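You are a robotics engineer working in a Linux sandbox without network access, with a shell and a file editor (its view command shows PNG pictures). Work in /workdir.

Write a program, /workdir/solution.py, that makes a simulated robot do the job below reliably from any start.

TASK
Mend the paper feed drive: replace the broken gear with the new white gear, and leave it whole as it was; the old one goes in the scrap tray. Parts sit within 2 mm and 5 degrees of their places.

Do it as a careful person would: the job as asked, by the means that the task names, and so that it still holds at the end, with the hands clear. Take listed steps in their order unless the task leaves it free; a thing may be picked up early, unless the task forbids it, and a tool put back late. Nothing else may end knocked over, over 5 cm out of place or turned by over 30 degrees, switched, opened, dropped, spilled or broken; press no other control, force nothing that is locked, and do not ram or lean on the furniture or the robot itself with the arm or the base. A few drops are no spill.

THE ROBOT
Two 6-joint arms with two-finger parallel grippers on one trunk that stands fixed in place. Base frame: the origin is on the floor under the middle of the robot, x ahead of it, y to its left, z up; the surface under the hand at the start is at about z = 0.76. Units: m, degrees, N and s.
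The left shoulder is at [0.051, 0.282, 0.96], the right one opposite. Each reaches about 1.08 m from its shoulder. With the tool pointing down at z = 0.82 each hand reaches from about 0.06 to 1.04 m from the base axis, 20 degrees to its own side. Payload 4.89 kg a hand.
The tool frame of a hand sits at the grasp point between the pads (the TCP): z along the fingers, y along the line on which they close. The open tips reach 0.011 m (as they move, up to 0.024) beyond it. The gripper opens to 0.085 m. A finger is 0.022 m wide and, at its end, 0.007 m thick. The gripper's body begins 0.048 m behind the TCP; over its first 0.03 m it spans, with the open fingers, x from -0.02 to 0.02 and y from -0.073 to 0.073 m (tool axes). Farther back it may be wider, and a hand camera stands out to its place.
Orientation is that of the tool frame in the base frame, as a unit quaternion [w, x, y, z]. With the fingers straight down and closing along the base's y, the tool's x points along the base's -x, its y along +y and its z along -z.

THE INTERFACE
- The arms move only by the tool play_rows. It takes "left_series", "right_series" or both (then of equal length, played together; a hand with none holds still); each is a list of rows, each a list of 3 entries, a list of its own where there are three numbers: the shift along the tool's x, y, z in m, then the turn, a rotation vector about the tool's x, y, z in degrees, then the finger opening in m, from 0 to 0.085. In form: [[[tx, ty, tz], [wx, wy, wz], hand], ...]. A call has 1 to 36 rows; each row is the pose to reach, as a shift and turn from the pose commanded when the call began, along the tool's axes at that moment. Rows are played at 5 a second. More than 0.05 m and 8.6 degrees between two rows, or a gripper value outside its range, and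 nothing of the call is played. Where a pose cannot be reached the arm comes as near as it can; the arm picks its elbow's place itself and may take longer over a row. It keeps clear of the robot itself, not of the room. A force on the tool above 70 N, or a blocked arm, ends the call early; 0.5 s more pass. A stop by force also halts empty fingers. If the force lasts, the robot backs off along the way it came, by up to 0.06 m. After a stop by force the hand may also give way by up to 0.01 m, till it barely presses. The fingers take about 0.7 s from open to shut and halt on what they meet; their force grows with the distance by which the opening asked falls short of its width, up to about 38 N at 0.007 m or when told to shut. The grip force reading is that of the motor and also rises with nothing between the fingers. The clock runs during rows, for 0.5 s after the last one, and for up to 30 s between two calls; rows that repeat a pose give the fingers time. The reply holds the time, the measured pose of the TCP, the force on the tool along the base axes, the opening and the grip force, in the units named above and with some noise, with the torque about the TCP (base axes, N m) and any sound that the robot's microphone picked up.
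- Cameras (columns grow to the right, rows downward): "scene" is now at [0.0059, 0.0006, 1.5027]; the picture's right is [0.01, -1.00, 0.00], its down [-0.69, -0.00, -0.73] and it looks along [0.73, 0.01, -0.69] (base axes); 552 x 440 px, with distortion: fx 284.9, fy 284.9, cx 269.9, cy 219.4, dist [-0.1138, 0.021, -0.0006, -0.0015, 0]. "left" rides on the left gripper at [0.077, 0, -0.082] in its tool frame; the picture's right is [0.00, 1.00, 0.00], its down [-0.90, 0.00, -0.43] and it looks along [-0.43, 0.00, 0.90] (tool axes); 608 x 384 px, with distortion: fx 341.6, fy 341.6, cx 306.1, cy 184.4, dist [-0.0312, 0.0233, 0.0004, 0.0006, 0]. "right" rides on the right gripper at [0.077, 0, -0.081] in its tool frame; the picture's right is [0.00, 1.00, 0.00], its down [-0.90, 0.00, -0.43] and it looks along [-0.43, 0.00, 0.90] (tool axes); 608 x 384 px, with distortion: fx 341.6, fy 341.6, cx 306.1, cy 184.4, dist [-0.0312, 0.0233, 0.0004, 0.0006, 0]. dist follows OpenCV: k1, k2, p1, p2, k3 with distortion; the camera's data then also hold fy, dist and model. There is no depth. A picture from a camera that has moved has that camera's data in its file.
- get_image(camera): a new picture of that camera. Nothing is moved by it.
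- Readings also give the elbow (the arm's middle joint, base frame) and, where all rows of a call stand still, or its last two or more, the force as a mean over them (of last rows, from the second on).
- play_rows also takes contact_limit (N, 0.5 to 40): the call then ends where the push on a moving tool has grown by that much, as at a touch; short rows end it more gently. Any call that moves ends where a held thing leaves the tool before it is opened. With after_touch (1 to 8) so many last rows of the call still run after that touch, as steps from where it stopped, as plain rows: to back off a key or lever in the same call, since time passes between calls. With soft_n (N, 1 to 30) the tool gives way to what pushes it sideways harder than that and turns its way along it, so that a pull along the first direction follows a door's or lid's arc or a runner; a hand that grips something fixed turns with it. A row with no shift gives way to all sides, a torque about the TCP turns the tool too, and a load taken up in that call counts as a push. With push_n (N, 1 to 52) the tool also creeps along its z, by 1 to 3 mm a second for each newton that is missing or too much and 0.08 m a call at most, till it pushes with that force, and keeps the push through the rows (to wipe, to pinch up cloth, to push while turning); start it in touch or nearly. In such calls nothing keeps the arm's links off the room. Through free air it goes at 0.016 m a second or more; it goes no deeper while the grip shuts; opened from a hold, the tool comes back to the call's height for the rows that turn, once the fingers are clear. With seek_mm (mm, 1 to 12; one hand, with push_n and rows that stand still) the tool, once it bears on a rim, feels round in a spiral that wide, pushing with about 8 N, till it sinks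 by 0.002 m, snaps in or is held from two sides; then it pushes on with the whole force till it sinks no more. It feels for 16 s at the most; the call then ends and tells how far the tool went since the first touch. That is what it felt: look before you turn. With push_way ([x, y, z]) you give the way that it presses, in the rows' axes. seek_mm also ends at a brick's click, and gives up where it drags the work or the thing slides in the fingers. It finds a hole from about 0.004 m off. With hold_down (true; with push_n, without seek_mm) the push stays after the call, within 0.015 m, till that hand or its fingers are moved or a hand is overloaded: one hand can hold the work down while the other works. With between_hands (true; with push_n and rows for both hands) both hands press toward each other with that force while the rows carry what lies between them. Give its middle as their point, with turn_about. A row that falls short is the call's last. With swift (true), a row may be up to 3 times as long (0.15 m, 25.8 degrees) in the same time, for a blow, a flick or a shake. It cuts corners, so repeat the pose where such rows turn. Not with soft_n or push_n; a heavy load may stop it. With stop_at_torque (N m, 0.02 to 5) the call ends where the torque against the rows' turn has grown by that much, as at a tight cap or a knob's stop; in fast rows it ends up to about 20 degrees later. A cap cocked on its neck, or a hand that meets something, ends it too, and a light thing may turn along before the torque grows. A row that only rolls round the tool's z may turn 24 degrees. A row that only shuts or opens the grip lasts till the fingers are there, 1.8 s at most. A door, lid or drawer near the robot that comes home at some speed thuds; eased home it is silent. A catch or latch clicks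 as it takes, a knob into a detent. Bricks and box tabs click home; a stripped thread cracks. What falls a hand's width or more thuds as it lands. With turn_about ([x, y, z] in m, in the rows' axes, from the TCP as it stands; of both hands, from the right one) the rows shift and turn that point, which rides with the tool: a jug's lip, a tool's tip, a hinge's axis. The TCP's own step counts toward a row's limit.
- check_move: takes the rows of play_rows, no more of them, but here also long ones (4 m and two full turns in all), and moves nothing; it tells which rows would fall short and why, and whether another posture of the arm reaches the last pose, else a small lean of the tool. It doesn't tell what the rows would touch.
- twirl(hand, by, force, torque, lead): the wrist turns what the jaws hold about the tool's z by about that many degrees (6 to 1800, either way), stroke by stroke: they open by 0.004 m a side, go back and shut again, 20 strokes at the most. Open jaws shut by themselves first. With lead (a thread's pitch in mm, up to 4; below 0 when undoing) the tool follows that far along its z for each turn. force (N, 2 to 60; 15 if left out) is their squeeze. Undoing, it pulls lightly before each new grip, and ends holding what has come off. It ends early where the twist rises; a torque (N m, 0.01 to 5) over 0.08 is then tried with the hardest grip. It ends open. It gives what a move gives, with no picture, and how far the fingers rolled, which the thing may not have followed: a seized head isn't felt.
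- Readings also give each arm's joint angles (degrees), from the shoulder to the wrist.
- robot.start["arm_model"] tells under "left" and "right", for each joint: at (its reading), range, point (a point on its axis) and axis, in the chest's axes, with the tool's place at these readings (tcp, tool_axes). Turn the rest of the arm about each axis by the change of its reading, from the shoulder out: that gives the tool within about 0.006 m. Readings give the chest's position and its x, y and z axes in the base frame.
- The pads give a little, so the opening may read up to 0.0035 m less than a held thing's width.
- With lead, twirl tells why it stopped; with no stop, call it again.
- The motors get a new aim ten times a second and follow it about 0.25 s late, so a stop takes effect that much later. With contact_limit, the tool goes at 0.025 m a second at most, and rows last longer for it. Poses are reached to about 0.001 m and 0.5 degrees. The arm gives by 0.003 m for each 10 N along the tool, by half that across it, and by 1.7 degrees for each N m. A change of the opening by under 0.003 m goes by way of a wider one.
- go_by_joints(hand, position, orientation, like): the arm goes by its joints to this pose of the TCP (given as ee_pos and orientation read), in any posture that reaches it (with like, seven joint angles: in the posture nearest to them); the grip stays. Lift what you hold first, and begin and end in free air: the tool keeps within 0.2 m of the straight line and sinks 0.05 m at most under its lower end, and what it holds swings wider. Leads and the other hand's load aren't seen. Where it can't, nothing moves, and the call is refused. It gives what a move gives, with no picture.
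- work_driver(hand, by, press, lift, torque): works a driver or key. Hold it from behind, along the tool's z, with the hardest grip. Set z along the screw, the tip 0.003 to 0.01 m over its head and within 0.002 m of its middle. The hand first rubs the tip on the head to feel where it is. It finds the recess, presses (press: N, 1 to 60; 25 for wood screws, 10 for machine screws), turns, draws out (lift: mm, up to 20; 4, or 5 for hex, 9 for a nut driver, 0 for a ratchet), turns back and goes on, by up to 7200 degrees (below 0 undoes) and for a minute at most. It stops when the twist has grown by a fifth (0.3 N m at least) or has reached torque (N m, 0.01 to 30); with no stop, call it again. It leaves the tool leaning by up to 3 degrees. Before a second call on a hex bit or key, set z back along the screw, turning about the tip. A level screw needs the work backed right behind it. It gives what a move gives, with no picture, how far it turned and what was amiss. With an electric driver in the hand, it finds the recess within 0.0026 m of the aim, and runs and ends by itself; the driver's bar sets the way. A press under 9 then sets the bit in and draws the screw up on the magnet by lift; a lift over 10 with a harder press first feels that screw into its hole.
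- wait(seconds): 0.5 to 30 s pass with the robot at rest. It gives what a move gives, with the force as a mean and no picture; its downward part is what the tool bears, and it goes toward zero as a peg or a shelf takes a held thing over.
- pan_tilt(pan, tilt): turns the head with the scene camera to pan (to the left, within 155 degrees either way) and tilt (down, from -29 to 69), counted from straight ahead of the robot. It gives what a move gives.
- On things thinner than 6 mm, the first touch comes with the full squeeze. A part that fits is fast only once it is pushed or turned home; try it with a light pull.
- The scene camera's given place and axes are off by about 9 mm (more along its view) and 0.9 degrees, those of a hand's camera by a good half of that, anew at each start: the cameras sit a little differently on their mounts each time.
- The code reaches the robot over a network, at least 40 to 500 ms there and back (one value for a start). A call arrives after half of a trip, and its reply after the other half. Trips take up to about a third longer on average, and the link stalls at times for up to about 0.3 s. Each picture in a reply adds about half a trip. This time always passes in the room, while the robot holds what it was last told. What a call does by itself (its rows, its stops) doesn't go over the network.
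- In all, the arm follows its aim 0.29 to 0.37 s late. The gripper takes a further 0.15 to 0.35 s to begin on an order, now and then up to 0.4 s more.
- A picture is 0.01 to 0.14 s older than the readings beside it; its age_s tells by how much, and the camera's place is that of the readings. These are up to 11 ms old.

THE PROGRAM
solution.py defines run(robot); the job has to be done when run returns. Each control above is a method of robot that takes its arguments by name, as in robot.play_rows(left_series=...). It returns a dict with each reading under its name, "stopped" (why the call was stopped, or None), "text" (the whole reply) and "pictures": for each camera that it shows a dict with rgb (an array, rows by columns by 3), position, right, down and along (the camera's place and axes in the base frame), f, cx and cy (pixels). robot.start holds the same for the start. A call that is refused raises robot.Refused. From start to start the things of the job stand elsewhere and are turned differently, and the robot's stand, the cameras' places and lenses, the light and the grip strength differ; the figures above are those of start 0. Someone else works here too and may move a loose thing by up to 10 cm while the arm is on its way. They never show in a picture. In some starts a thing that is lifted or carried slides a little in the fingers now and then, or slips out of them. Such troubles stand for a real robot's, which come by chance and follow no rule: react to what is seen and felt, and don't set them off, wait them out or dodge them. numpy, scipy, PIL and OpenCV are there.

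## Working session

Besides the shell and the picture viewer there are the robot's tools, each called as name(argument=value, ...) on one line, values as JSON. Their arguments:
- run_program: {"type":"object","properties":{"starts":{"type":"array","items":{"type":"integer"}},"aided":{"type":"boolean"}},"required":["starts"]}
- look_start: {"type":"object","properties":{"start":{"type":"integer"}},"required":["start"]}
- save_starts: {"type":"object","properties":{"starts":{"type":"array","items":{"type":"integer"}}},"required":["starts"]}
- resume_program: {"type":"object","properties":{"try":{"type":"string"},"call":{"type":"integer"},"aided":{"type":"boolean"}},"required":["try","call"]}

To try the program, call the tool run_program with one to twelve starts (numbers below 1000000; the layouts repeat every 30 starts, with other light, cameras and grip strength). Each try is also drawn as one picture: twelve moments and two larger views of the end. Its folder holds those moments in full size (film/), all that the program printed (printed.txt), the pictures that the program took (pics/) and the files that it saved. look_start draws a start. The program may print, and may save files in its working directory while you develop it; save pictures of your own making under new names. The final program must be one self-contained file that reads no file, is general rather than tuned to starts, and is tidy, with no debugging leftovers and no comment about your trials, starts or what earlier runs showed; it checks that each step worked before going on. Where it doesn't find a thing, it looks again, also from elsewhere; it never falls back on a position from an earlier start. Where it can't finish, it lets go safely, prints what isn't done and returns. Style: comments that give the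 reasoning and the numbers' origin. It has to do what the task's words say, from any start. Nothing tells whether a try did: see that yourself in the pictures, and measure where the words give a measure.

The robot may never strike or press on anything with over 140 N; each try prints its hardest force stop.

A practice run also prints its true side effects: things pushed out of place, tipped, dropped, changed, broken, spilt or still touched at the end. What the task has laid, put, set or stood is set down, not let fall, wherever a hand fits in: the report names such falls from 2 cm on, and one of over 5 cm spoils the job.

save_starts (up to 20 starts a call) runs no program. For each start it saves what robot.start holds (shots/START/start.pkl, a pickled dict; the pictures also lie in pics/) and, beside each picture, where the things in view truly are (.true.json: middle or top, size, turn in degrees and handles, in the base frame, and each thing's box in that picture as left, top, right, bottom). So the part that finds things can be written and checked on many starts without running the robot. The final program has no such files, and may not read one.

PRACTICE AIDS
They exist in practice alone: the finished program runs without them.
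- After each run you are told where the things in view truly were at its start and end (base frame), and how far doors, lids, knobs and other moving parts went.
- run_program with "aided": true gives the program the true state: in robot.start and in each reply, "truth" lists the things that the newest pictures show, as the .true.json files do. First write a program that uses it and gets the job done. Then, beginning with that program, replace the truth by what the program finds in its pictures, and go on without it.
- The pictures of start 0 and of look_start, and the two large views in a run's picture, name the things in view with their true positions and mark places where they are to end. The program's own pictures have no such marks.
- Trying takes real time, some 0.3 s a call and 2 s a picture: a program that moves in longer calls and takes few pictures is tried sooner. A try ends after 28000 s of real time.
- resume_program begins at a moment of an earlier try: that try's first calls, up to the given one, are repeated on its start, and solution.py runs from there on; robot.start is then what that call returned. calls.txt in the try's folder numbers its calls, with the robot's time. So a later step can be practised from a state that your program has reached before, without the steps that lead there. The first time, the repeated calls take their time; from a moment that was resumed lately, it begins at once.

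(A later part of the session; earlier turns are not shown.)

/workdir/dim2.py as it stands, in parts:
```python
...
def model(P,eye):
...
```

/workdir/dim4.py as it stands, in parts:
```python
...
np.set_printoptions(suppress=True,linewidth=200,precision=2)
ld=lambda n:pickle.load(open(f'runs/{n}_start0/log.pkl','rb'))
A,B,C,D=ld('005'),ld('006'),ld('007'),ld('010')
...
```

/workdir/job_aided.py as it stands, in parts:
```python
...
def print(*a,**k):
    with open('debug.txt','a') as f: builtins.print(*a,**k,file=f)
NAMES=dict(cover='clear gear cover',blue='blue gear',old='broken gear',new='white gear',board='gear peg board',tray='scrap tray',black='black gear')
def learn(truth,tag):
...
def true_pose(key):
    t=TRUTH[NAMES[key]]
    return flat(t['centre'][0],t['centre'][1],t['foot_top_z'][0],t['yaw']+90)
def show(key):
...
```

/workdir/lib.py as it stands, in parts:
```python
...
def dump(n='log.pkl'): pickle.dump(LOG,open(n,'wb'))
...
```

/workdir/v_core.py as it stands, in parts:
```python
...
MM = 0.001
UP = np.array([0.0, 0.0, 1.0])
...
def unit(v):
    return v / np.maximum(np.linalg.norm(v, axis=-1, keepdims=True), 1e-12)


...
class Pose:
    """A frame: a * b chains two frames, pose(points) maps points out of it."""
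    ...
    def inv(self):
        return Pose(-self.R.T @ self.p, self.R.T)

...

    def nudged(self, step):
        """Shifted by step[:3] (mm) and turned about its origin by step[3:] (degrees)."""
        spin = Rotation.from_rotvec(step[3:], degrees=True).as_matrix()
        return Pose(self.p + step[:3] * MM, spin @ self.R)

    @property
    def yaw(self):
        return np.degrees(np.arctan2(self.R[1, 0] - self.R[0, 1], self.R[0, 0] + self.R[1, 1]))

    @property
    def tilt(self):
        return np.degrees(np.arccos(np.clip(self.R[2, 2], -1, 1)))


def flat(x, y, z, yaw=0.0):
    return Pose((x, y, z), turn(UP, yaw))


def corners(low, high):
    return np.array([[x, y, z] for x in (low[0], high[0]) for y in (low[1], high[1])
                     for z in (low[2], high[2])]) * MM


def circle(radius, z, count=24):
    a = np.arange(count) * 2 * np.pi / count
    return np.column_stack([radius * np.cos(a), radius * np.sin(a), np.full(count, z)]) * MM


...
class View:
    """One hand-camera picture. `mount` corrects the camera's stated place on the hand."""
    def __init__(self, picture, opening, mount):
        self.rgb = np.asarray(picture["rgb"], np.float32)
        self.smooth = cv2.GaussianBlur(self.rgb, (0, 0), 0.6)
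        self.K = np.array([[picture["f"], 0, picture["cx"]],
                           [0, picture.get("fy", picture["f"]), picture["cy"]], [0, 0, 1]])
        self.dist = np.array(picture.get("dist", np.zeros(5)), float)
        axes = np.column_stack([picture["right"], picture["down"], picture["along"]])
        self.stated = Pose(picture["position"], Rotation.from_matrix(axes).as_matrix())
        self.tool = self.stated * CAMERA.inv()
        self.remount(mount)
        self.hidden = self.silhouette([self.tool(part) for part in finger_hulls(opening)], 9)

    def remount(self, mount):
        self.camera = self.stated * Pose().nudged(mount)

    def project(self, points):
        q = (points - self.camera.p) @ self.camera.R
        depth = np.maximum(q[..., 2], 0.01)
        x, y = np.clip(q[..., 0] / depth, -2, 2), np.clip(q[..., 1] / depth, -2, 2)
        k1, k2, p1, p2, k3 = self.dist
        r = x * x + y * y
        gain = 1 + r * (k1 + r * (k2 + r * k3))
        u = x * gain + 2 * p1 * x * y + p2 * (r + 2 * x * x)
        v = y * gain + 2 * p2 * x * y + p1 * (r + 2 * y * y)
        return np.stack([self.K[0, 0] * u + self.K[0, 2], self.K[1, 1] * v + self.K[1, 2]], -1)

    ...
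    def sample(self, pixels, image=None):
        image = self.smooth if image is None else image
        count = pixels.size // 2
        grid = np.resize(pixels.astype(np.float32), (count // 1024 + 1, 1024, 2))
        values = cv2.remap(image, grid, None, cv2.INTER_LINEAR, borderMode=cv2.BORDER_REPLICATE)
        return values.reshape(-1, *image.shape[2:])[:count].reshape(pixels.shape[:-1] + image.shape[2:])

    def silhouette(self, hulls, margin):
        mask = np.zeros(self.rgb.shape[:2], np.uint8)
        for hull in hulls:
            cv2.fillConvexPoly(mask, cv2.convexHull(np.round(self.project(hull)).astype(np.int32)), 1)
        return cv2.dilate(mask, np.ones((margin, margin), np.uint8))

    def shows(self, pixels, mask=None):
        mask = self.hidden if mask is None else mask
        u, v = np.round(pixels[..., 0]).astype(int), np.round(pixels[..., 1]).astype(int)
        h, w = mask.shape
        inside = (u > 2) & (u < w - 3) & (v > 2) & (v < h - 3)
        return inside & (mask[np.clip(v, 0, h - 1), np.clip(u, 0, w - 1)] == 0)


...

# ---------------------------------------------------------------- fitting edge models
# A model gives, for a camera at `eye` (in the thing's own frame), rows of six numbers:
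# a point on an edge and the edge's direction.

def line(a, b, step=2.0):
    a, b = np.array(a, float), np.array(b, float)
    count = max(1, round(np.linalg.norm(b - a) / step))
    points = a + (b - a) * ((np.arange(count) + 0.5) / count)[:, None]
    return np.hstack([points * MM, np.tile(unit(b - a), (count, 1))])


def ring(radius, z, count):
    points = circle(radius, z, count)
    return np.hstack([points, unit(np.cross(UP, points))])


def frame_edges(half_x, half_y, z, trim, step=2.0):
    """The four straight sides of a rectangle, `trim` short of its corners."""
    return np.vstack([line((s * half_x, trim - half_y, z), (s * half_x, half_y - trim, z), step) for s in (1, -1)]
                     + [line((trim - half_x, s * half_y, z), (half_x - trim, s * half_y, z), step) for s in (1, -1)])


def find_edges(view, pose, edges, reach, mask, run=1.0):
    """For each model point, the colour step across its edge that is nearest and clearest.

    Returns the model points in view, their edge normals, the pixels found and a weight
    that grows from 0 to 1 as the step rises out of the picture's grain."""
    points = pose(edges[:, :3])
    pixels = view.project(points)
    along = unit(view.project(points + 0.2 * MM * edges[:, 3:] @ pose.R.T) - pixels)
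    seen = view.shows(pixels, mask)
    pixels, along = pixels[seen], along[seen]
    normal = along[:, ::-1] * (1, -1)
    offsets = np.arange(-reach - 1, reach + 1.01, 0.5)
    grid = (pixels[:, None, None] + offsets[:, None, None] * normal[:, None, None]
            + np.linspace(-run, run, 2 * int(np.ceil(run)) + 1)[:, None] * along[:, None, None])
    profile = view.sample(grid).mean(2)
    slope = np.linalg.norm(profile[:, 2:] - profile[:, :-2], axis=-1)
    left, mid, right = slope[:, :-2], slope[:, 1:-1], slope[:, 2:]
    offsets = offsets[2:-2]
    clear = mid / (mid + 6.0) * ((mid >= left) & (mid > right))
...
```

View /workdir/pics/a.png

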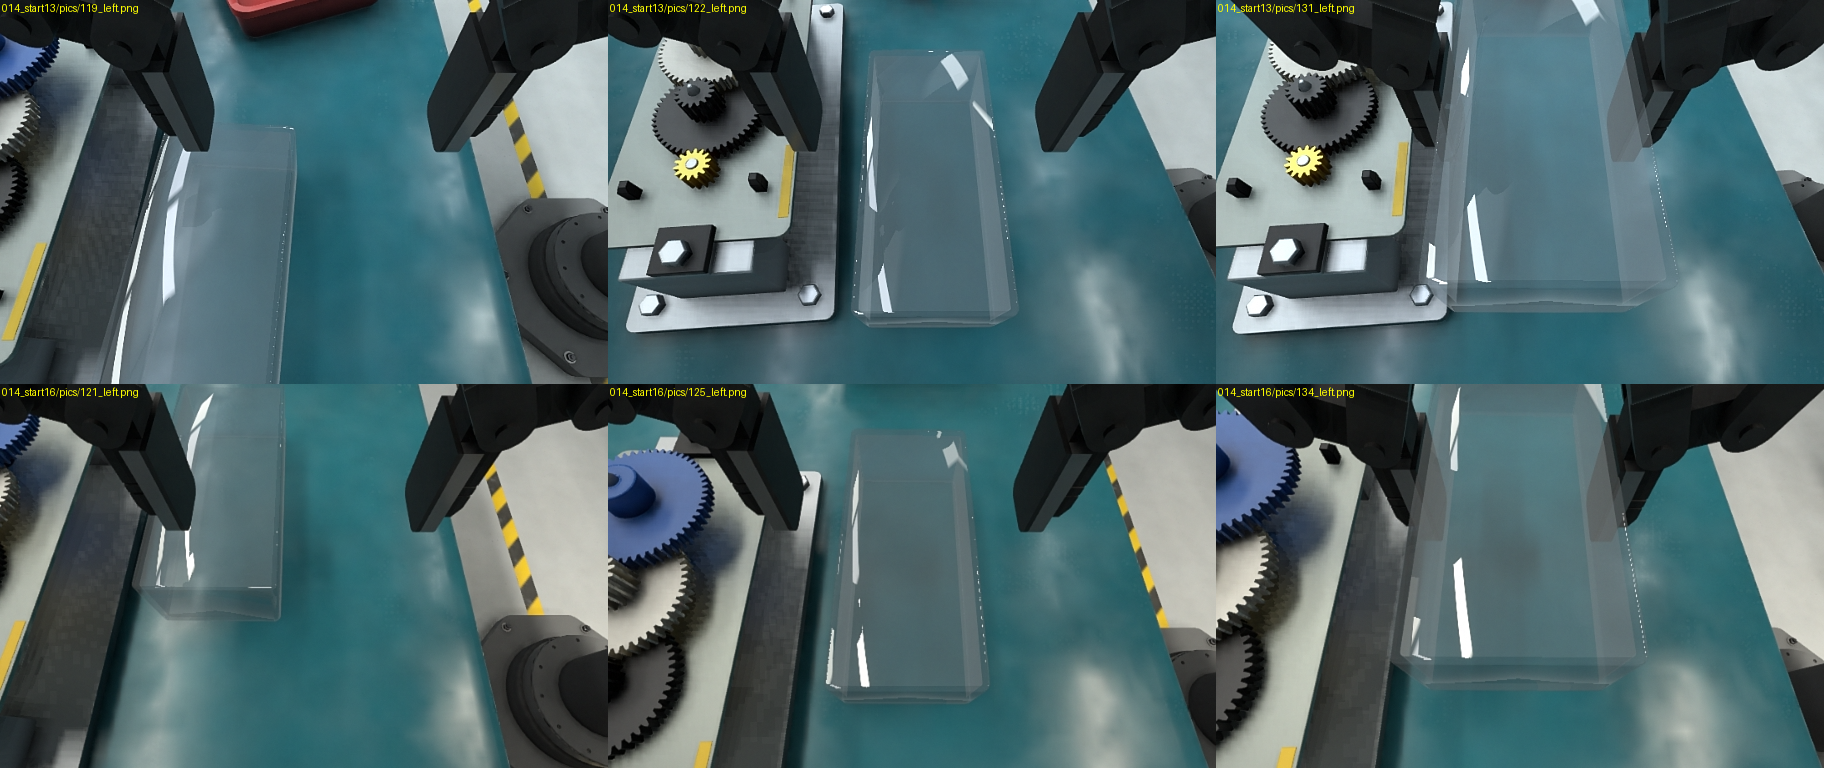

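```bash
cd /workdir && cat > data.py <<'E'
import glob,pickle,cv2,numpy as np,os
from v_core import *
np.set_printoptions(suppress=True,linewidth=220,precision=2)
NAMES=dict(cover='clear gear cover',blue='blue gear',old='broken gear',new='white gear',board='gear peg board',tray='scrap tray',black='black gear')
RUNS=sorted(glob.glob('runs/01[134]_start*'),key=lambda r:int(r.split('start')[1]))
def load(run):
    L=pickle.load(open(run+'/log.pkl','rb'))
    F=sorted(f for f in glob.glob(run+'/pics/*.png') if not os.path.basename(f).startswith('000'))
    assert len(F)==len(L),(run,len(F),len(L))
    T={}
    for e,f in zip(L,F):
        e['file']=f
        for t in e['truth'] or []:
            if 'centre' in t: T[t['name']]=t
        e['T']={k:T[n] for k,n in NAMES.items() if n in T}
        e['seen']=[k for k,n in NAMES.items() if any(t['name']==n for t in e['truth'] or [])]
    for k in NAMES:
        first=next((e['T'][k] for e in L if k in e['T']),None)
        for e in L: e['T'].setdefault(k,first)
    return L
def picture(e): return dict(e['pic'],rgb=cv2.imread(e['file'])[...,::-1].copy())
def tpose(e,k):
    t=e['T'][k]; return flat(t['centre'][0],t['centre'][1],t['foot_top_z'][0],t['yaw']+90)
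def tdrive(L):
    c=L[1]['T']['cover']['centre']; return flat(round(c[0],2),round(c[1],2),0.802)
def sheet(ims,name,cols=3,scale=1):
    ims=[np.ascontiguousarray(np.clip(i,0,255).astype(np.uint8)) for i in ims]
    if scale!=1: ims=[cv2.resize(i,None,fx=scale,fy=scale,interpolation=cv2.INTER_AREA) for i in ims]
    while len(ims)%cols: ims.append(ims[0]*0)
    cv2.imwrite(name,np.vstack([np.hstack(ims[i:i+cols]) for i in range(0,len(ims),cols)])[...,::-1])
def draw(im,px,col=(255,0,255),r=1):
    for p in np.asarray(px).reshape(-1,2): cv2.circle(im,tuple(np.round(p*16).astype(int)),int(r*16),col,-1,16,4)
def label(im,t): cv2.putText(im,t,(4,16),0,0.5,(255,255,0),1,16); return im
def upright(im): return np.ascontiguousarray(im[::-1,::-1])
E
python - <<'E'
from data import *
ims=[]
for r in RUNS:
    L=load(r); d=tdrive(L)
    e=L[0]; v=View(picture(e),e['w'],np.zeros(6))
    def col(e,pts):
        v=View(picture(e),e['w'],np.zeros(6)); return np.median(v.sample(v.project(pts)),axis=0).round().astype(int)
    g=lambda t:next((e for e in L if e['tag']==t),None)
    out=[r[5:].ljust(12),'table',col(L[0],d(circle(20,-42)+[-0.12,0.1,0])),col(L[1],d(circle(20,-42)+[-0.15,-0.1,0])),'board',col(L[0],tpose(L[0],'board')(circle(15,6))),'tray',col(L[1],tpose(L[1],'tray')(circle(30,4))),'blueC',col(L[2],tpose(L[2],'blue')(circle(14,18)))]
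    for t,k,z in (('blue before','blue',18),('old before','old',12),('new before','new',12)):
        if g(t): out+=[k,col(g(t),tpose(g(t),k)(circle(14,z)))]
    if g('old before'): out+=['plate',col(g('old before'),d(circle(5,0)+[0,0.062,0]))]
    print(*out)
    ims+= [upright(picture(L[0])['rgb']),upright(picture(L[1])['rgb'])]
sheet(ims[4:28],'pics/a.png',4,0.7)
E
```

```text
011_start1   table [ 61 113 121] [ 67 148 160] board [138  95  61] tray [227  84  80] blueC [117 136 174] blue [ 65 101 164] old [156 141 103] new [185 183 176] plate [123 127 119]
011_start2   table [102 139 146] [ 50 101 113] board [156 111  81] tray [169  83  82] blueC [111 128 165] blue [ 81 113 179] old [146 135  94] new [152 155 151] plate [67 72 68]
013_start3   table [ 69 116 136] [ 47 111 128] board [133  95  66] tray [173  56  54] blueC [103 129 182] blue [ 58  91 163] old [190 183 145] new [154 161 167] plate [130 145 151]
013_start4   table [ 95 141 154] [ 51 109 123] board [170 132 100] tray [155  51  48] blueC [140 165 207] blue [ 87 128 212] old [214 200 148] new [220 225 218] plate [144 155 151]
013_start5   table [ 83 130 140] [ 52 117 135] board [154 114  84] tray [191  89  88] blueC [117 140 181] blue [ 65  98 161] old [198 186 136] new [187 194 193] plate [ 95 105 102]
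013_start6   table [ 83 130 149] [153  61  65] board [151 102  68] tray [181  69  72] blueC [109 129 179] blue [ 73 101 171] old [200 182 142] new [191 188 191] plate [147 153 155]
013_start7   table [ 97 142 152] [ 39  97 111] board [138 102  68] tray [162  64  63] blueC [ 99 124 162] blue [ 55  86 144] old [172 167 122] new [166 176 172] plate [126 139 135]
013_start8   table [ 51 102 113] [ 43 101 114] board [127  85  54] tray [175  69  68] blueC [111 132 175] blue [ 70 105 172] old [151 147 118] new [169 164 158] plate [137 143 139]
013_start9   table [111 118 122] [ 72 145 155] board [170 124  88] tray [224  77  70] blueC [131 149 189] blue [ 61  92 152] old [192 173 125] new [183 180 173] plate [166 168 159]
013_start10  table [ 46 100 114] [ 53 126 146] board [126  98  73] tray [201  83  83] blueC [ 87 110 149] blue [ 58  92 159] old [160 156 119] new [167 178 178] plate [119 134 136]
014_start11  table [ 89 136 153] [ 53 122 141] board [155 117  90] tray [203  98 102] blueC [122 145 198] blue [ 63 101 173] old [207 191 141] new [193 196 197] plate [ 98 106 103]
014_start12  table [43 52 60] [ 84 131 141] board [160 120  91] tray [166  59  56] blueC [119 137 178] blue [ 43  80 148] old [167 149 103] new [196 192 185] plate [87 89 83]
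014_start13  table [ 78 119 131] [38 85 93] board [128  93  62] tray [154  56  52] blueC [129 156 185] blue [ 56  88 143] old [147 154 113] new [144 137 131] plate [123 135 133]
014_start14  table [ 97 137 138] [106 151 153] board [175 130  93] tray [212 112 103] blueC [138 158 196]
014_start15  table [ 57 112 124] [99 80 79] board [149 107  76] tray [202  71  66] blueC [116 137 179] blue [ 76 107 175] old [183 167 122] new [224 223 214] plate [133 139 133]
014_start16  table [106 148 149] [ 51 116 125] board [162 118  82] tray [188  88  82] blueC [119 137 175] blue [ 66  96 155] old [197 177 121] new [199 195 181] plate [160 164 151]
014_start17  table [ 81 119 136] [ 59 115 134] board [134 104  84] tray [195  91  94] blueC [ 92 115 164] blue [ 56  87 148] old [183 166 126] new [196 193 194] plate [91 84 53]
014_start18  table [ 96 142 158] [ 67 134 151] board [150 117  92] tray [200 105 106] blueC [110 138 189] blue [ 64 102 173] old [159 153 111] new [180 190 189] plate [76 85 78]
014_start19  table [ 82 123 138] [128  72  75] board [139 106  81] tray [199  83  82] blueC [106 128 173] blue [ 59  90 156] old [172 163 126] new [170 176 181] plate [128 138 141]
014_start30  table [ 96 106 117] [ 50 112 127] board [134 100  75] tray [184  86  85] blueC [113 132 169] blue [ 65  97 160] old [171 158 112] new [190 193 189] plate [83 88 83]
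014_start31  table [ 54 109 116] [ 52 120 126] board [142 100  62] tray [198  72  64] blueC [119 139 168] blue [ 84 117 176] old [175 171 131] new [129 116 105] plate [132 140 123]
014_start32  table [109 152 171] [ 79 154 177] board [163 123  96] tray [226 114 117] blueC [108 128 175] blue [ 80 114 188] old [202 189 144] new [188 192 194] plate [ 92 102 100]
```

View /workdir/pics/a.png

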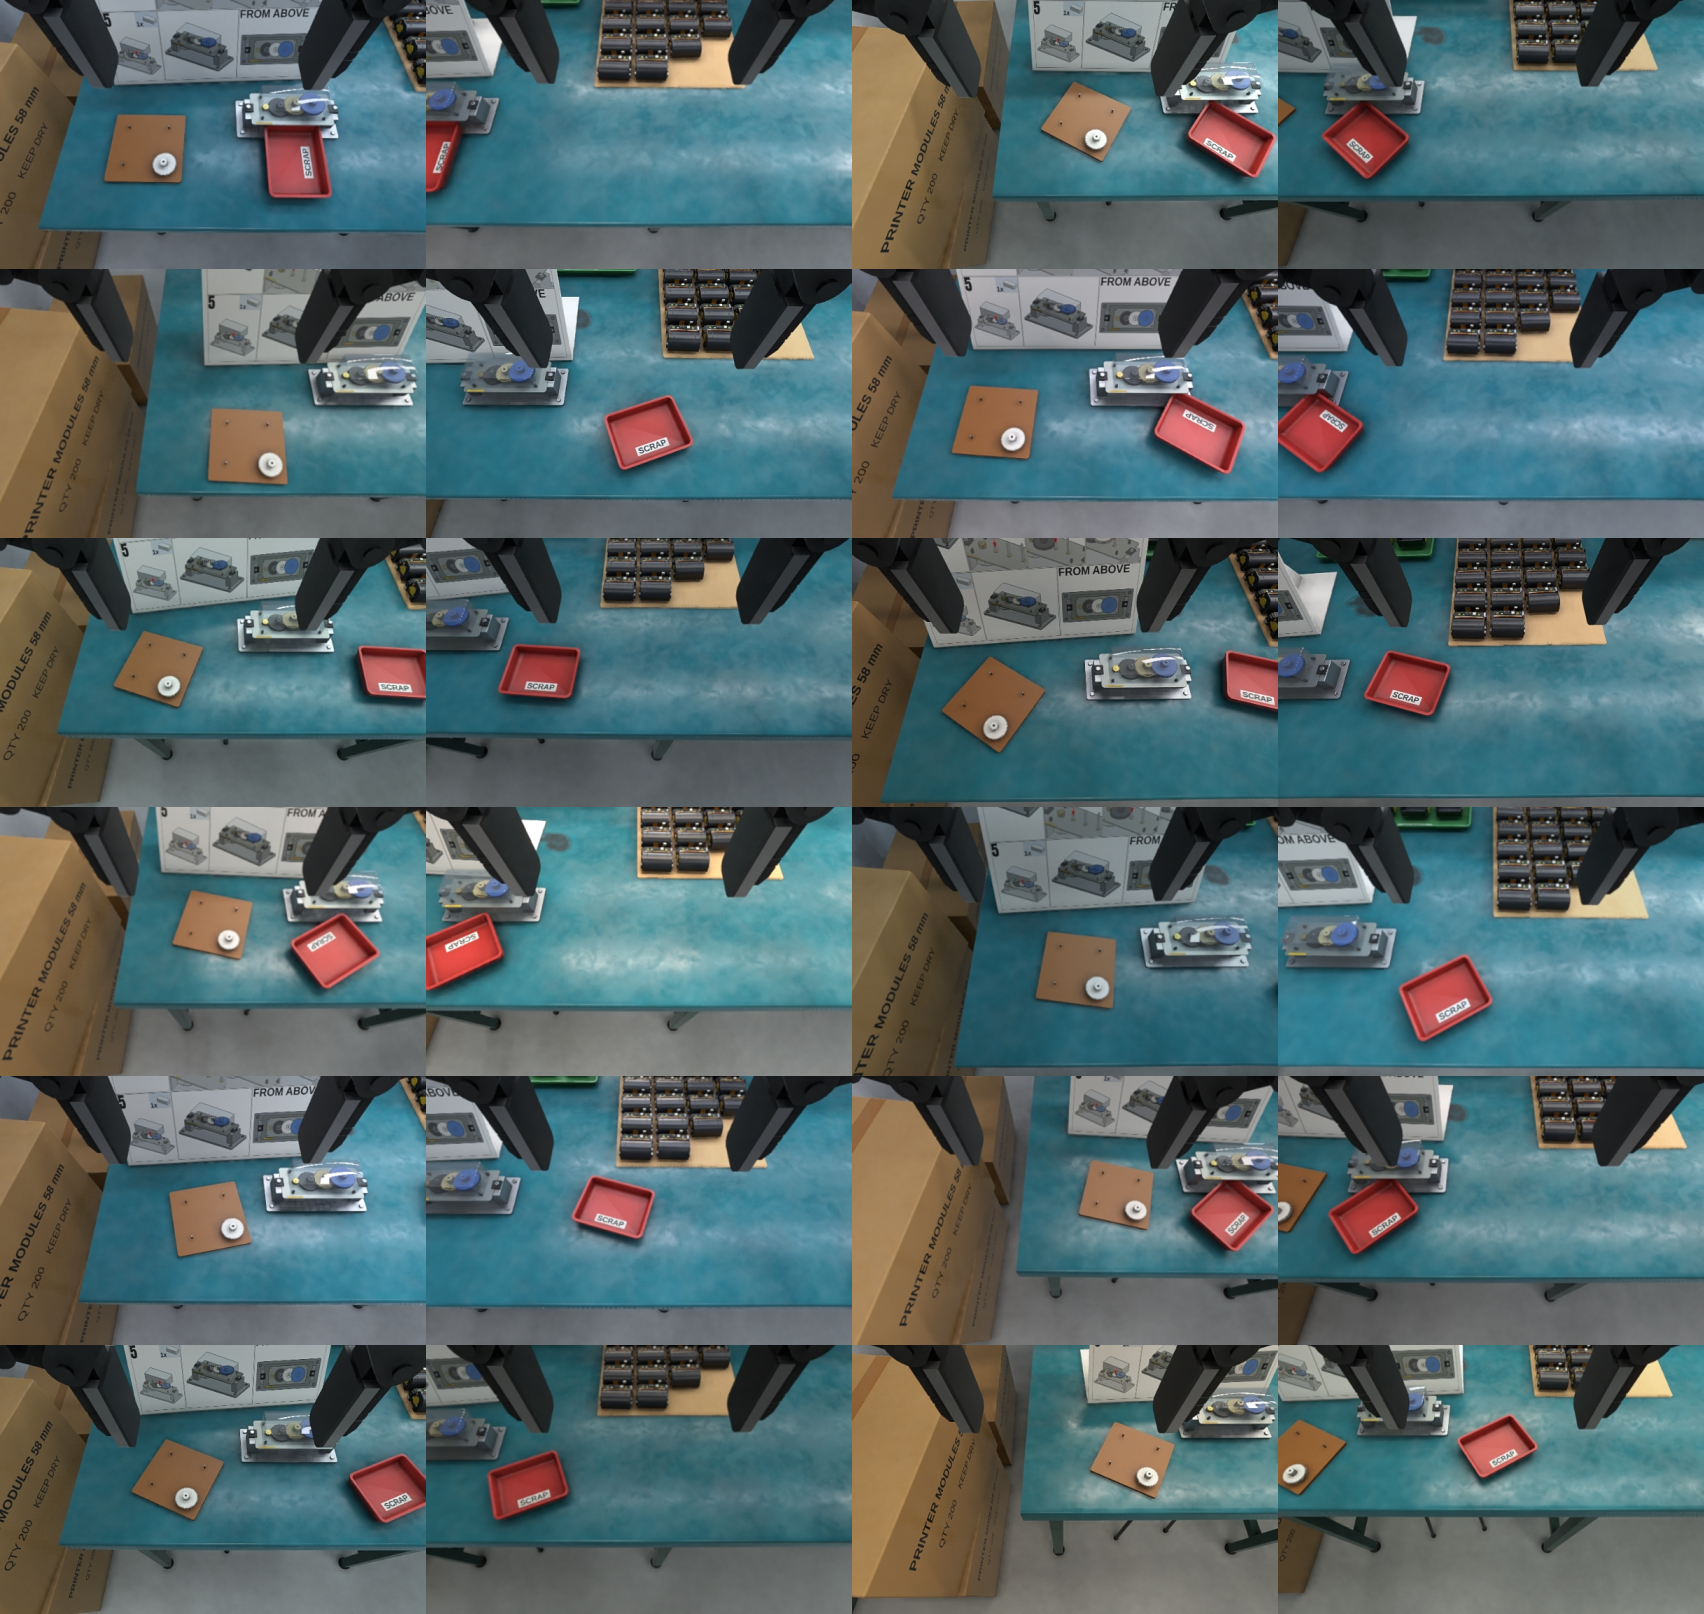

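```bash
cd /workdir && python - <<'E'
from data import *
ims=[]
for r in (RUNS[1],RUNS[5],RUNS[12]):
    L=load(r)
    ims+=[upright(picture(e)['rgb']) for e in L if e['tag']=='cal'][:3]
sheet(ims,'pics/a.png',3)
E
```

```text
(no output)
```

View /workdir/pics/a.png

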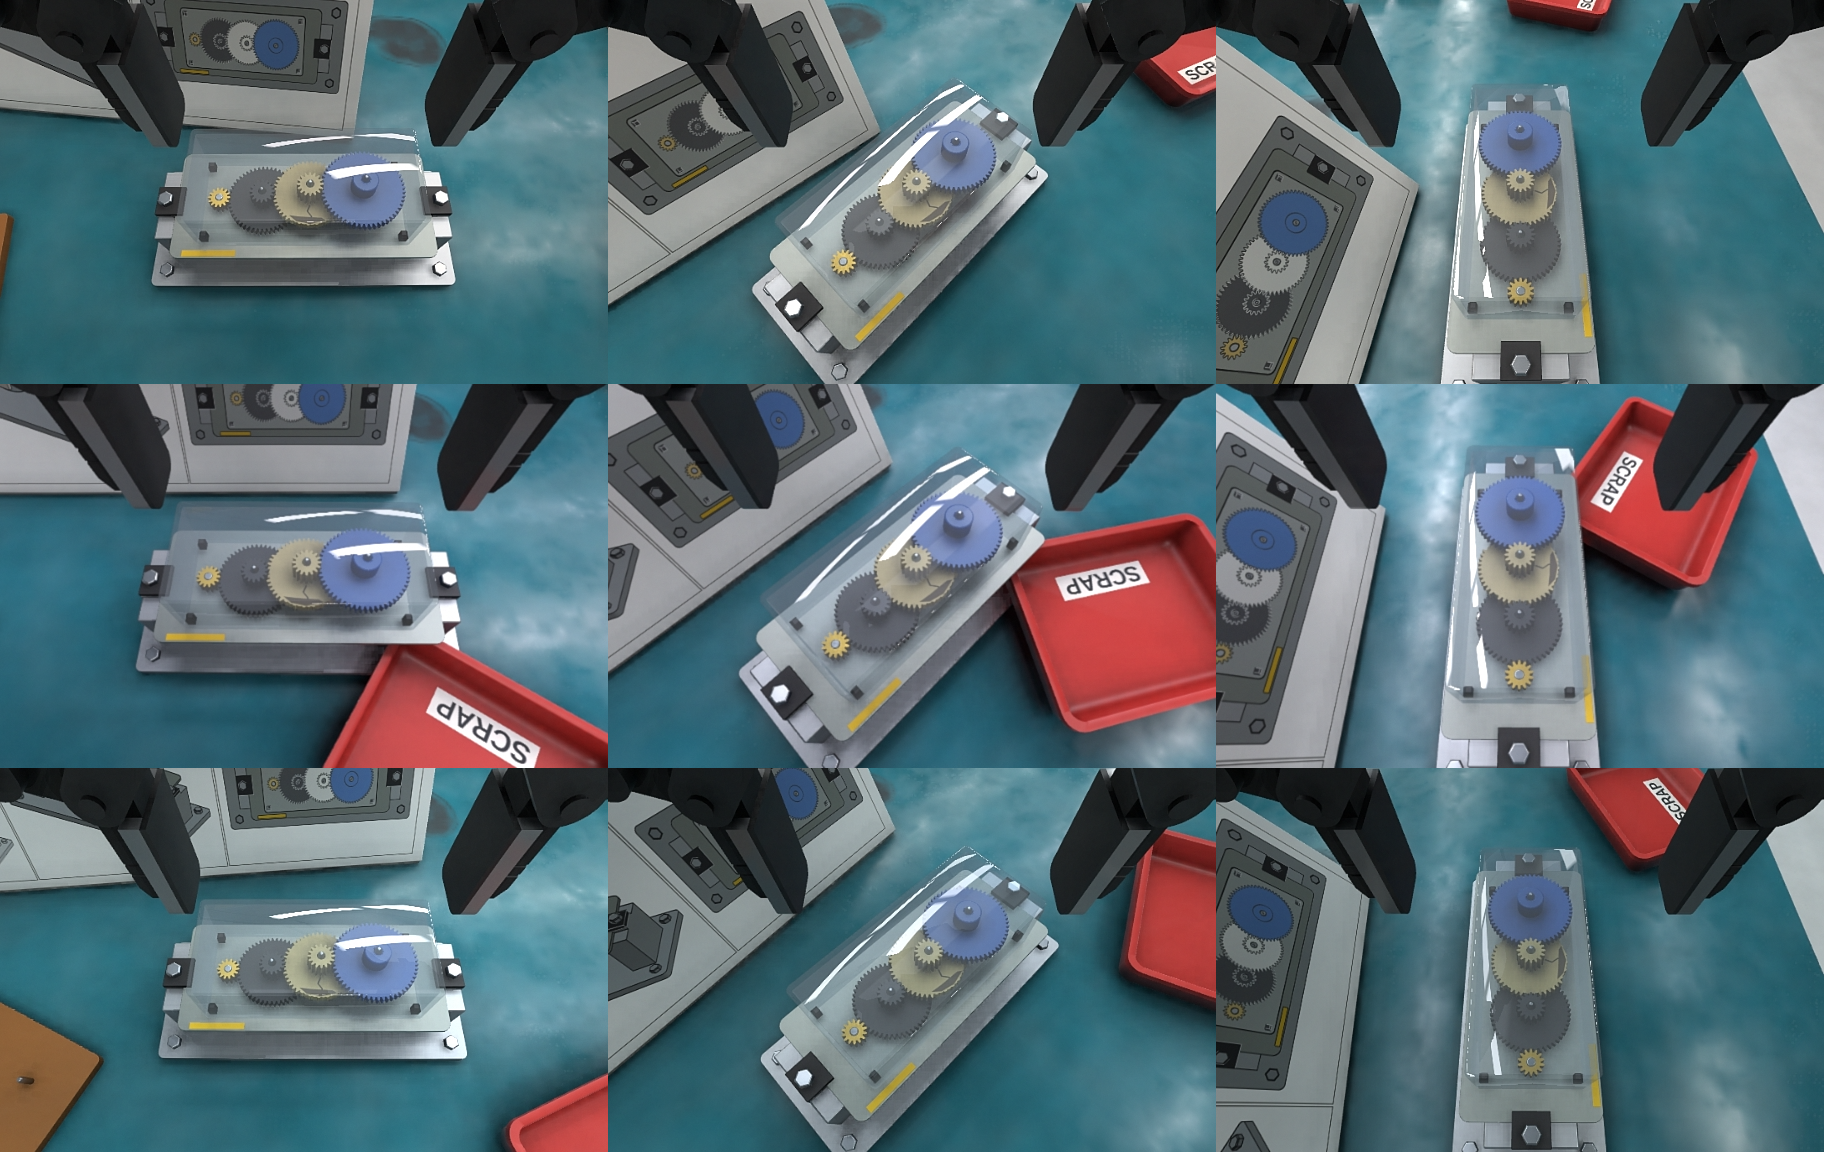

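```bash
cd /workdir && python - <<'E'
s=open('v_core.py').read()
s=s[:s.index('# ---------------------------------------------------------------- fitting edge models')]
s=s.replace('''    def nudged(self, step):
        """Shifted by step[:3] (mm) and turned about its origin by step[3:] (degrees)."""
        spin = Rotation.from_rotvec(step[3:], degrees=True).as_matrix()
        return Pose(self.p + step[:3] * MM, spin @ self.R)
''','''    def nudged(self, step):
        """Shifted by step[:3] (mm) and turned by step[3:] (degrees), along its own axes."""
        step = np.asarray(step, float)
        return self * Pose(step[:3] * MM, Rotation.from_rotvec(step[3:], degrees=True).as_matrix())

    def step_to(self, other):
        gap = self.inv() * other
        return np.r_[gap.p / MM, Rotation.from_matrix(gap.R).as_rotvec(degrees=True)]

    def scatter(self, steps, points):
        """The points as each of many nudged poses would map them: steps x points x 3."""
        spins = Rotation.from_rotvec(steps[:, 3:], degrees=True).as_matrix()
        return points @ (self.R @ spins).swapaxes(1, 2) + self(steps[:, None, :3] * MM)
''')
s=s.replace("self.camera = self.stated * Pose().nudged(mount)","self.camera = self.stated.nudged(mount)")
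s=s.replace('''    def silhouette(self''','''    def ridges(self, width):
        """Edge map, smeared over `width` pixels, as (cos, sin) of twice the edge's normal.

        Faint and bold edges count nearly alike, so the clear cover shows; the broad slopes of
        the table's sheen drop out in the difference of two blurs."""
        if width not in self.maps:
            image = cv2.GaussianBlur(self.rgb, (0, 0), 1.0)
            gx, gy = cv2.Sobel(image, -1, 1, 0) / 8, cv2.Sobel(image, -1, 0, 1) / 8
            xx, xy, yy = (gx * gx).sum(2), (gx * gy).sum(2), (gy * gy).sum(2)
            edge = np.dstack([xx - yy, 2 * xy]) * ((1 - self.hidden) / (xx + yy + 6))[..., None]
            ridge = cv2.GaussianBlur(edge, (0, 0), width) - cv2.GaussianBlur(edge, (0, 0), 3 * width + 2)
            self.maps[width] = (ridge * (1 - self.hidden)[..., None]).astype(np.float32)
        return self.maps[width]

    def silhouette(self''')
s=s.replace("borderMode=cv2.BORDER_REPLICATE)","borderMode=cv2.BORDER_CONSTANT)")
s=s.replace("        self.remount(mount)\n        self.hidden","        self.maps = {}\n        self.remount(mount)\n        self.hidden")
s=s.replace("q = (points - self.camera.p) @ self.camera.R\n","q = (points - self.camera.p) @ self.camera.R\n")
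s+='''# ---------------------------------------------------------------- fitting edge models
# A model gives, for a camera at `eye` (in the thing's own frame), rows of six numbers:
# a point on an edge and the edge's direction.

def line(a, b, step=2.0):
    a, b = np.array(a, float), np.array(b, float)
    count = max(1, round(np.linalg.norm(b - a) / step))
    points = a + (b - a) * ((np.arange(count) + 0.5) / count)[:, None]
    return np.hstack([points * MM, np.tile(unit(b - a), (count, 1))])


def ring(radius, z, count):
    points = circle(radius, z, count)
    return np.hstack([points, unit(np.cross(UP, points))])


def frame_edges(half_x, half_y, z, trim, step=2.0):
    """The four straight sides of a rectangle, `trim` short of its corners."""
    return np.vstack([line((s * half_x, trim - half_y, z), (s * half_x, half_y - trim, z), step) for s in (1, -1)]
                     + [line((trim - half_x, s * half_y, z), (half_x - trim, s * half_y, z), step) for s in (1, -1)])


def edge_score(views, pose, steps, model, width):
    """How well the model's edges lie on edges in the pictures, for each nudged pose."""
    total = np.zeros(len(steps))
    for view in views:
        edges = model(pose.inv()(view.camera.p))
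        ends = np.vstack([edges[:, :3], edges[:, :3] + 0.5 * MM * edges[:, 3:]])
        for i in range(0, len(steps), 2000):
            start, end = np.split(view.project(pose.scatter(steps[i:i + 2000], ends)), 2, axis=1)
            u, v = np.moveaxis(unit(end - start), -1, 0)
            found = view.sample(start, view.ridges(width))
            total[i:i + 2000] += np.mean(found[..., 0] * (v * v - u * u) - found[..., 1] * 2 * u * v, axis=1)
    return total / len(views)


def search(score, pose, span, count=1500, rounds=4):
    """The best pose within +-span: sample evenly, then ever closer round the best samples.

    score(steps, round) rates the nudged poses. Returns the pose and its score."""
    random, span = np.random.default_rng(0), np.array(span, float)
    steps = random.uniform(-1, 1, (count, 6)) * span
    spread = 2 * span / count ** (1 / np.count_nonzero(span))
    for index in range(rounds):
        best = steps[np.argsort(-score(steps, index))[:12]]
        steps = np.vstack([best, np.repeat(best, 40, axis=0) + random.normal(0, 0.6, (480, 6)) * spread])
        spread = spread * 0.6
    scores = score(steps, rounds)
    return pose.nudged(steps[np.argmax(scores)]), scores.max()


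def search_edges(views, pose, model, span, count=1500, width=4):
    return search(lambda steps, index: edge_score(views, pose, steps, model, max(1, width >> index)),
                  pose, span, count)


def find_edges(view, pose, edges, reach, run):
    """For each model point, the colour step across its edge that is nearest and clearest.

    Returns the model points in view, their edge normals, the pixels found and a weight
    that grows from 0 to 1 as the step rises out of the picture's grain."""
    points = pose(edges[:, :3])
    pixels = view.project(points)
    along = unit(view.project(points + 0.2 * MM * edges[:, 3:] @ pose.R.T) - pixels)
    seen = view.shows(pixels)
    pixels, along = pixels[seen], along[seen]
    normal = along[:, ::-1] * (1, -1)
    offsets = np.arange(-reach - 1, reach + 1.01, 0.5)
    grid = (pixels[:, None, None] + offsets[:, None, None] * normal[:, None, None]
            + np.linspace(-run, run, 2 * int(np.ceil(run)) + 1)[:, None] * along[:, None, None])
    profile = view.sample(grid).mean(2)
    slope = np.linalg.norm(profile[:, 2:] - profile[:, :-2], axis=-1)
    left, mid, right = slope[:, :-2], slope[:, 1:-1], slope[:, 2:]
    offsets = offsets[2:-2]
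    clear = mid / (mid + 6.0) * ((mid >= left) & (mid > right))
    best = np.argmax(clear * np.exp(-0.5 * (offsets / (0.7 * reach)) ** 2), axis=1)
    pick = np.arange(len(best)), best
    bend = np.minimum(left[pick] - 2 * mid[pick] + right[pick], -1e-6)
    offset = offsets[best] + np.clip(0.25 * (left[pick] - right[pick]) / bend, -0.25, 0.25)
    return edges[seen, :3], normal, pixels + offset[:, None] * normal, clear[pick]


def misfit(view, pose, match):
    points, normal, found, _ = match
    return np.sum((view.project(pose(points)) - found) * normal, axis=1)


def solve(residuals, weight, step, slack, scale):
    """Robust Gauss-Newton steps. `slack` is how far each unknown may be off beforehand."""
    free = np.flatnonzero(slack)
    for _ in range(3):
        error = residuals(step)
        slope = np.column_stack([residuals(step + 0.01 * np.eye(len(step))[i]) - error for i in free]) / 0.01
        # Neighbouring edge points share their errors, so each counts as if it were 1.5 px off.
        weighted = slope.T * (weight ** 2 / (1 + (error / scale) ** 2) / 1.5 ** 2)
        prior = 1 / np.array(slack, float)[free] ** 2
        step = step.copy()
        step[free] -= np.linalg.solve(weighted @ slope + np.diag(prior), weighted @ error + prior * step[free])
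    return step


def fit(views, pose, model, slack, reaches=(3, 2, 1.5, 1.5), run=2.0):
    """Pull the model onto the pictures' edges. Returns the pose and the share of edges met."""
    step = np.zeros(6)
    for reach in reaches:
        now = pose.nudged(step)
        matches = [find_edges(view, now, model(now.inv()(view.camera.p)), reach, run) for view in views]
        weight = np.concatenate([match[3] for match in matches])
        if len(weight) < 12:
            return now, 0.0

        def residuals(step):
            return np.concatenate([misfit(view, pose.nudged(step), match) for view, match in zip(views, matches)])

        step = solve(residuals, weight, step, slack, reach / 4)
    return pose.nudged(step), np.mean((np.abs(residuals(step)) < 0.7) & (weight > 0.3))
'''
open('v_core.py','w').write(s)
E
cat > v_drive.py <<'E'
from v_core import *


def drive_edges(eye):
    """Plate, clamps and yellow label of the drive. Its frame is the middle of the plate's top."""
    x, y = eye[:2] / MM
    edges = [line((-29.9, 40, 0), (-29.9, 67, 0)), line((-33.2, 38.5, 0), (-30.4, 38.5, 0), 1),
             line((-33.2, 69, 0), (-30.4, 69, 0), 1)]
    for s in (1, -1):
        edges.append(line((34.2 * s, -69, 0), (34.2 * s, 69, 0), 3))
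        if s * x > 36:
            edges.append(line((34.2 * s, -69, -1.9), (34.2 * s, 69, -1.9), 3))
        z = 2.7 if s * y > 70 else 0
        edges.append(line((-8, 71.1 * s, z), (8, 71.1 * s, z), 1.5))
        for t in (1, -1):
            if s * y < 77:
                edges.append(line((12 * t, 76 * s, 0), (28 * t, 76 * s, 0)))
            z = 2.7 if t * x < 9 else 0
            edges.append(line((9 * t, 72 * s, z), (9 * t, (85 if z else 75) * s, z)))
    return np.vstack(edges)


def calibrate(views, drive):
    """Find the drive and the camera's true place on the hand together, from several sides."""
    matches = []
    for view in views:
        pose, _ = search_edges([view], drive, drive_edges, (16, 16, 0, 0, 0, 5), 2500)
        pose, _ = search_edges([view], pose, drive_edges, (4, 4, 8, 0, 0, 1), 800, 2)
        pose, share = fit([view], pose, drive_edges, (5, 5, 5, 1, 1, 1))
        matches.append(find_edges(view, pose, drive_edges(pose.inv()(view.camera.p)), 1.5, 2))

    def residuals(step):
        for view in views:
            view.remount(step[:6])
        return np.concatenate([misfit(view, drive.nudged(step[6:]), match) for view, match in zip(views, matches)])

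    step = np.zeros(12)
    for scale in (20, 5, 1, 0.4, 0.4):
        weight = np.concatenate([match[3] for match in matches])
        step = solve(residuals, weight, step, (5, 5, 5, 0.6, 0.6, 0.6, 20, 20, 0.3, 0.05, 0.05, 5), scale)
        share = np.mean((np.abs(residuals(step)) < 0.7) & (weight > 0.3))
        if scale <= 1:
            pose = drive.nudged(step[6:])
            matches = [find_edges(view, pose, drive_edges(pose.inv()(view.camera.p)), 1.5, 2) for view in views]
    return step[:6], drive.nudged(step[6:]), share
E
cat > t_cal.py <<'E'
from data import *
from v_drive import *
import time
M={}
rng=np.random.default_rng(1)
for r in RUNS:
    L=load(r); d=tdrive(L)
    for side in ('left','right'):
        E=[e for e in L if e['tag']=='cal' and e['side']==side]
        if not E: continue
        t=time.time()
        V=[View(picture(e),e['w'],np.zeros(6)) for e in E]
        m,p,share=calibrate(V,d.nudged(rng.normal(0,1,6)*(4,4,0,0,0,1.5)))
        M[r,side]=(m,p.p,p.R)
        print(r[5:].ljust(12),side[0],len(V),m,d.step_to(p),round(share,2),round(time.time()-t,1))
pickle.dump(M,open('mounts.pkl','wb'))
E
python t_cal.py
```

```text
011_start1   l 4 [-3.81  2.43  5.22 -0.58 -0.15  0.05] [-0.75 -0.34  0.01  0.    0.    0.52] 0.73 1.0
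011_start2   l 3 [ 0.85  3.48 -3.57 -0.08  0.18  0.09] [-0.14 -1.06 -0.03 -0.    0.    0.07] 0.88 0.7
011_start2   r 4 [-5.71  9.7  14.97  0.47  0.2   0.24] [ 6.78  2.84  0.03 -0.   -0.01  0.31] 0.62 0.9
013_start3   l 4 [-0.95 -1.29  4.9  -0.27 -0.23 -0.15] [-0.97  0.03  0.02  0.    0.   -0.49] 0.8 1.0
013_start4   l 3 [ 1.09  1.5  -2.76  0.15  0.33  0.12] [-0.69  0.07 -0.02 -0.   -0.    0.22] 0.89 0.8
013_start5   l 4 [ 4.07  3.4  -6.1   0.   -0.   -0.08] [ 5.91 -2.64 -0.03  0.   -0.   -0.26] 0.55 1.0
013_start5   r 4 [ 1.76  4.21  3.18  0.53  0.03 -0.07] [-0.   -0.16  0.    0.01 -0.01 -0.17] 0.86 1.0
013_start6   l 4 [ 3.48  5.68 11.6  -0.23 -0.05 -0.06] [ 6.73 -4.11  0.03  0.    0.   -0.39] 0.6 1.0
013_start7   l 4 [ 1.54  4.56 -3.77  0.03  0.08  0.03] [ 6.76 -0.29 -0.02 -0.   -0.   -0.3 ] 0.44 1.0
013_start8   l 4 [-5.74  0.38 -0.37 -0.26 -0.26  0.03] [-0.35 -0.41 -0.    0.01  0.    0.44] 0.87 1.0
013_start9   l 4 [ 4.66 -3.25 -6.47 -0.34  0.24 -0.02] [ 1.29 -0.25 -0.02  0.01 -0.    0.03] 0.77 0.9
013_start10  l 4 [14.06  8.99 -0.03 -0.74  0.53 -0.02] [12.3  12.81 -0.01  0.    0.    0.49] 0.46 0.9
014_start11  l 4 [ 4.6   4.87 -1.48  0.32  0.19  0.11] [ 7.19  1.95 -0.01 -0.    0.   -0.12] 0.57 0.9
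014_start11  r 4 [ 1.96 -0.55  0.65 -0.71 -0.26 -0.1 ] [-0.53  0.71  0.   -0.   -0.   -0.11] 0.85 1.0
014_start12  r 4 [ 3.33 -0.07 11.02 -0.49  0.26  0.02] [ 0.32 -0.85  0.04 -0.   -0.   -0.14] 0.8 1.0
014_start13  l 4 [ 9.45 10.28  0.33 -0.16  0.32 -0.02] [ 6.53 -3.32 -0.01 -0.   -0.   -0.12] 0.58 1.0
014_start14  r 3 [ 0.9  -4.9  -5.91  0.37  0.18 -0.01] [ 0.93  0.46 -0.01 -0.   -0.   -0.08] 0.81 0.7
014_start15  l 4 [ 1.25 -0.72 -8.72  0.12 -0.23 -0.09] [-2.45  2.96 -0.03  0.    0.   -0.47] 0.47 0.9
014_start16  l 4 [-0.44  4.31 -3.81 -0.08 -0.7  -0.22] [ 1.68 -2.61 -0.02  0.    0.    0.32] 0.35 0.9
014_start17  l 3 [-3.83 -1.94  5.63 -0.51 -0.04  0.02] [-0.33  0.38  0.03  0.   -0.    0.22] 0.83 0.7
014_start17  r 4 [-0.21  3.55  8.46  0.27 -0.14 -0.05] [ 7.73  2.96  0.02  0.   -0.   -0.03] 0.54 0.9
014_start18  l 3 [ 1.22 12.99  6.59 -0.4  -0.2  -0.13] [ -0.22 -16.55   0.    -0.    -0.    -0.51] 0.56 0.7
014_start18  r 4 [ 2.44 -4.05 -5.87  0.15 -0.03 -0.09] [-0.36 -0.76 -0.01  0.   -0.   -0.65] 0.92 0.9
014_start19  l 4 [ 7.24  5.86  7.92 -0.24  0.27 -0.05] [ 7.54 -2.97  0.02  0.   -0.    0.03] 0.59 1.0
014_start30  l 4 [ 3.11  4.39  3.06  0.11 -0.24 -0.12] [-0.28  0.33  0.    0.    0.    0.08] 0.8 1.0
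014_start30  r 4 [ 0.33 -1.06  1.51  0.21  0.74  0.27] [ 0.68 -0.42  0.01 -0.01 -0.01  0.15] 0.81 0.9
014_start31  l 4 [12.89 15.65  1.81 -0.7   0.41 -0.1 ] [12.79 12.59 -0.02  0.   -0.    0.31] 0.49 0.9
014_start32  l 3 [ 1.33 -0.87  3.81 -0.16  0.43  0.15] [ 0.64 -0.29 -0.01 -0.   -0.    0.41] 0.84 0.7
014_start32  r 4 [ 1.85  9.5  17.64 -0.08 -0.31 -0.18] [-2.87  2.34  0.04  0.    0.    0.32] 0.44 1.0
```

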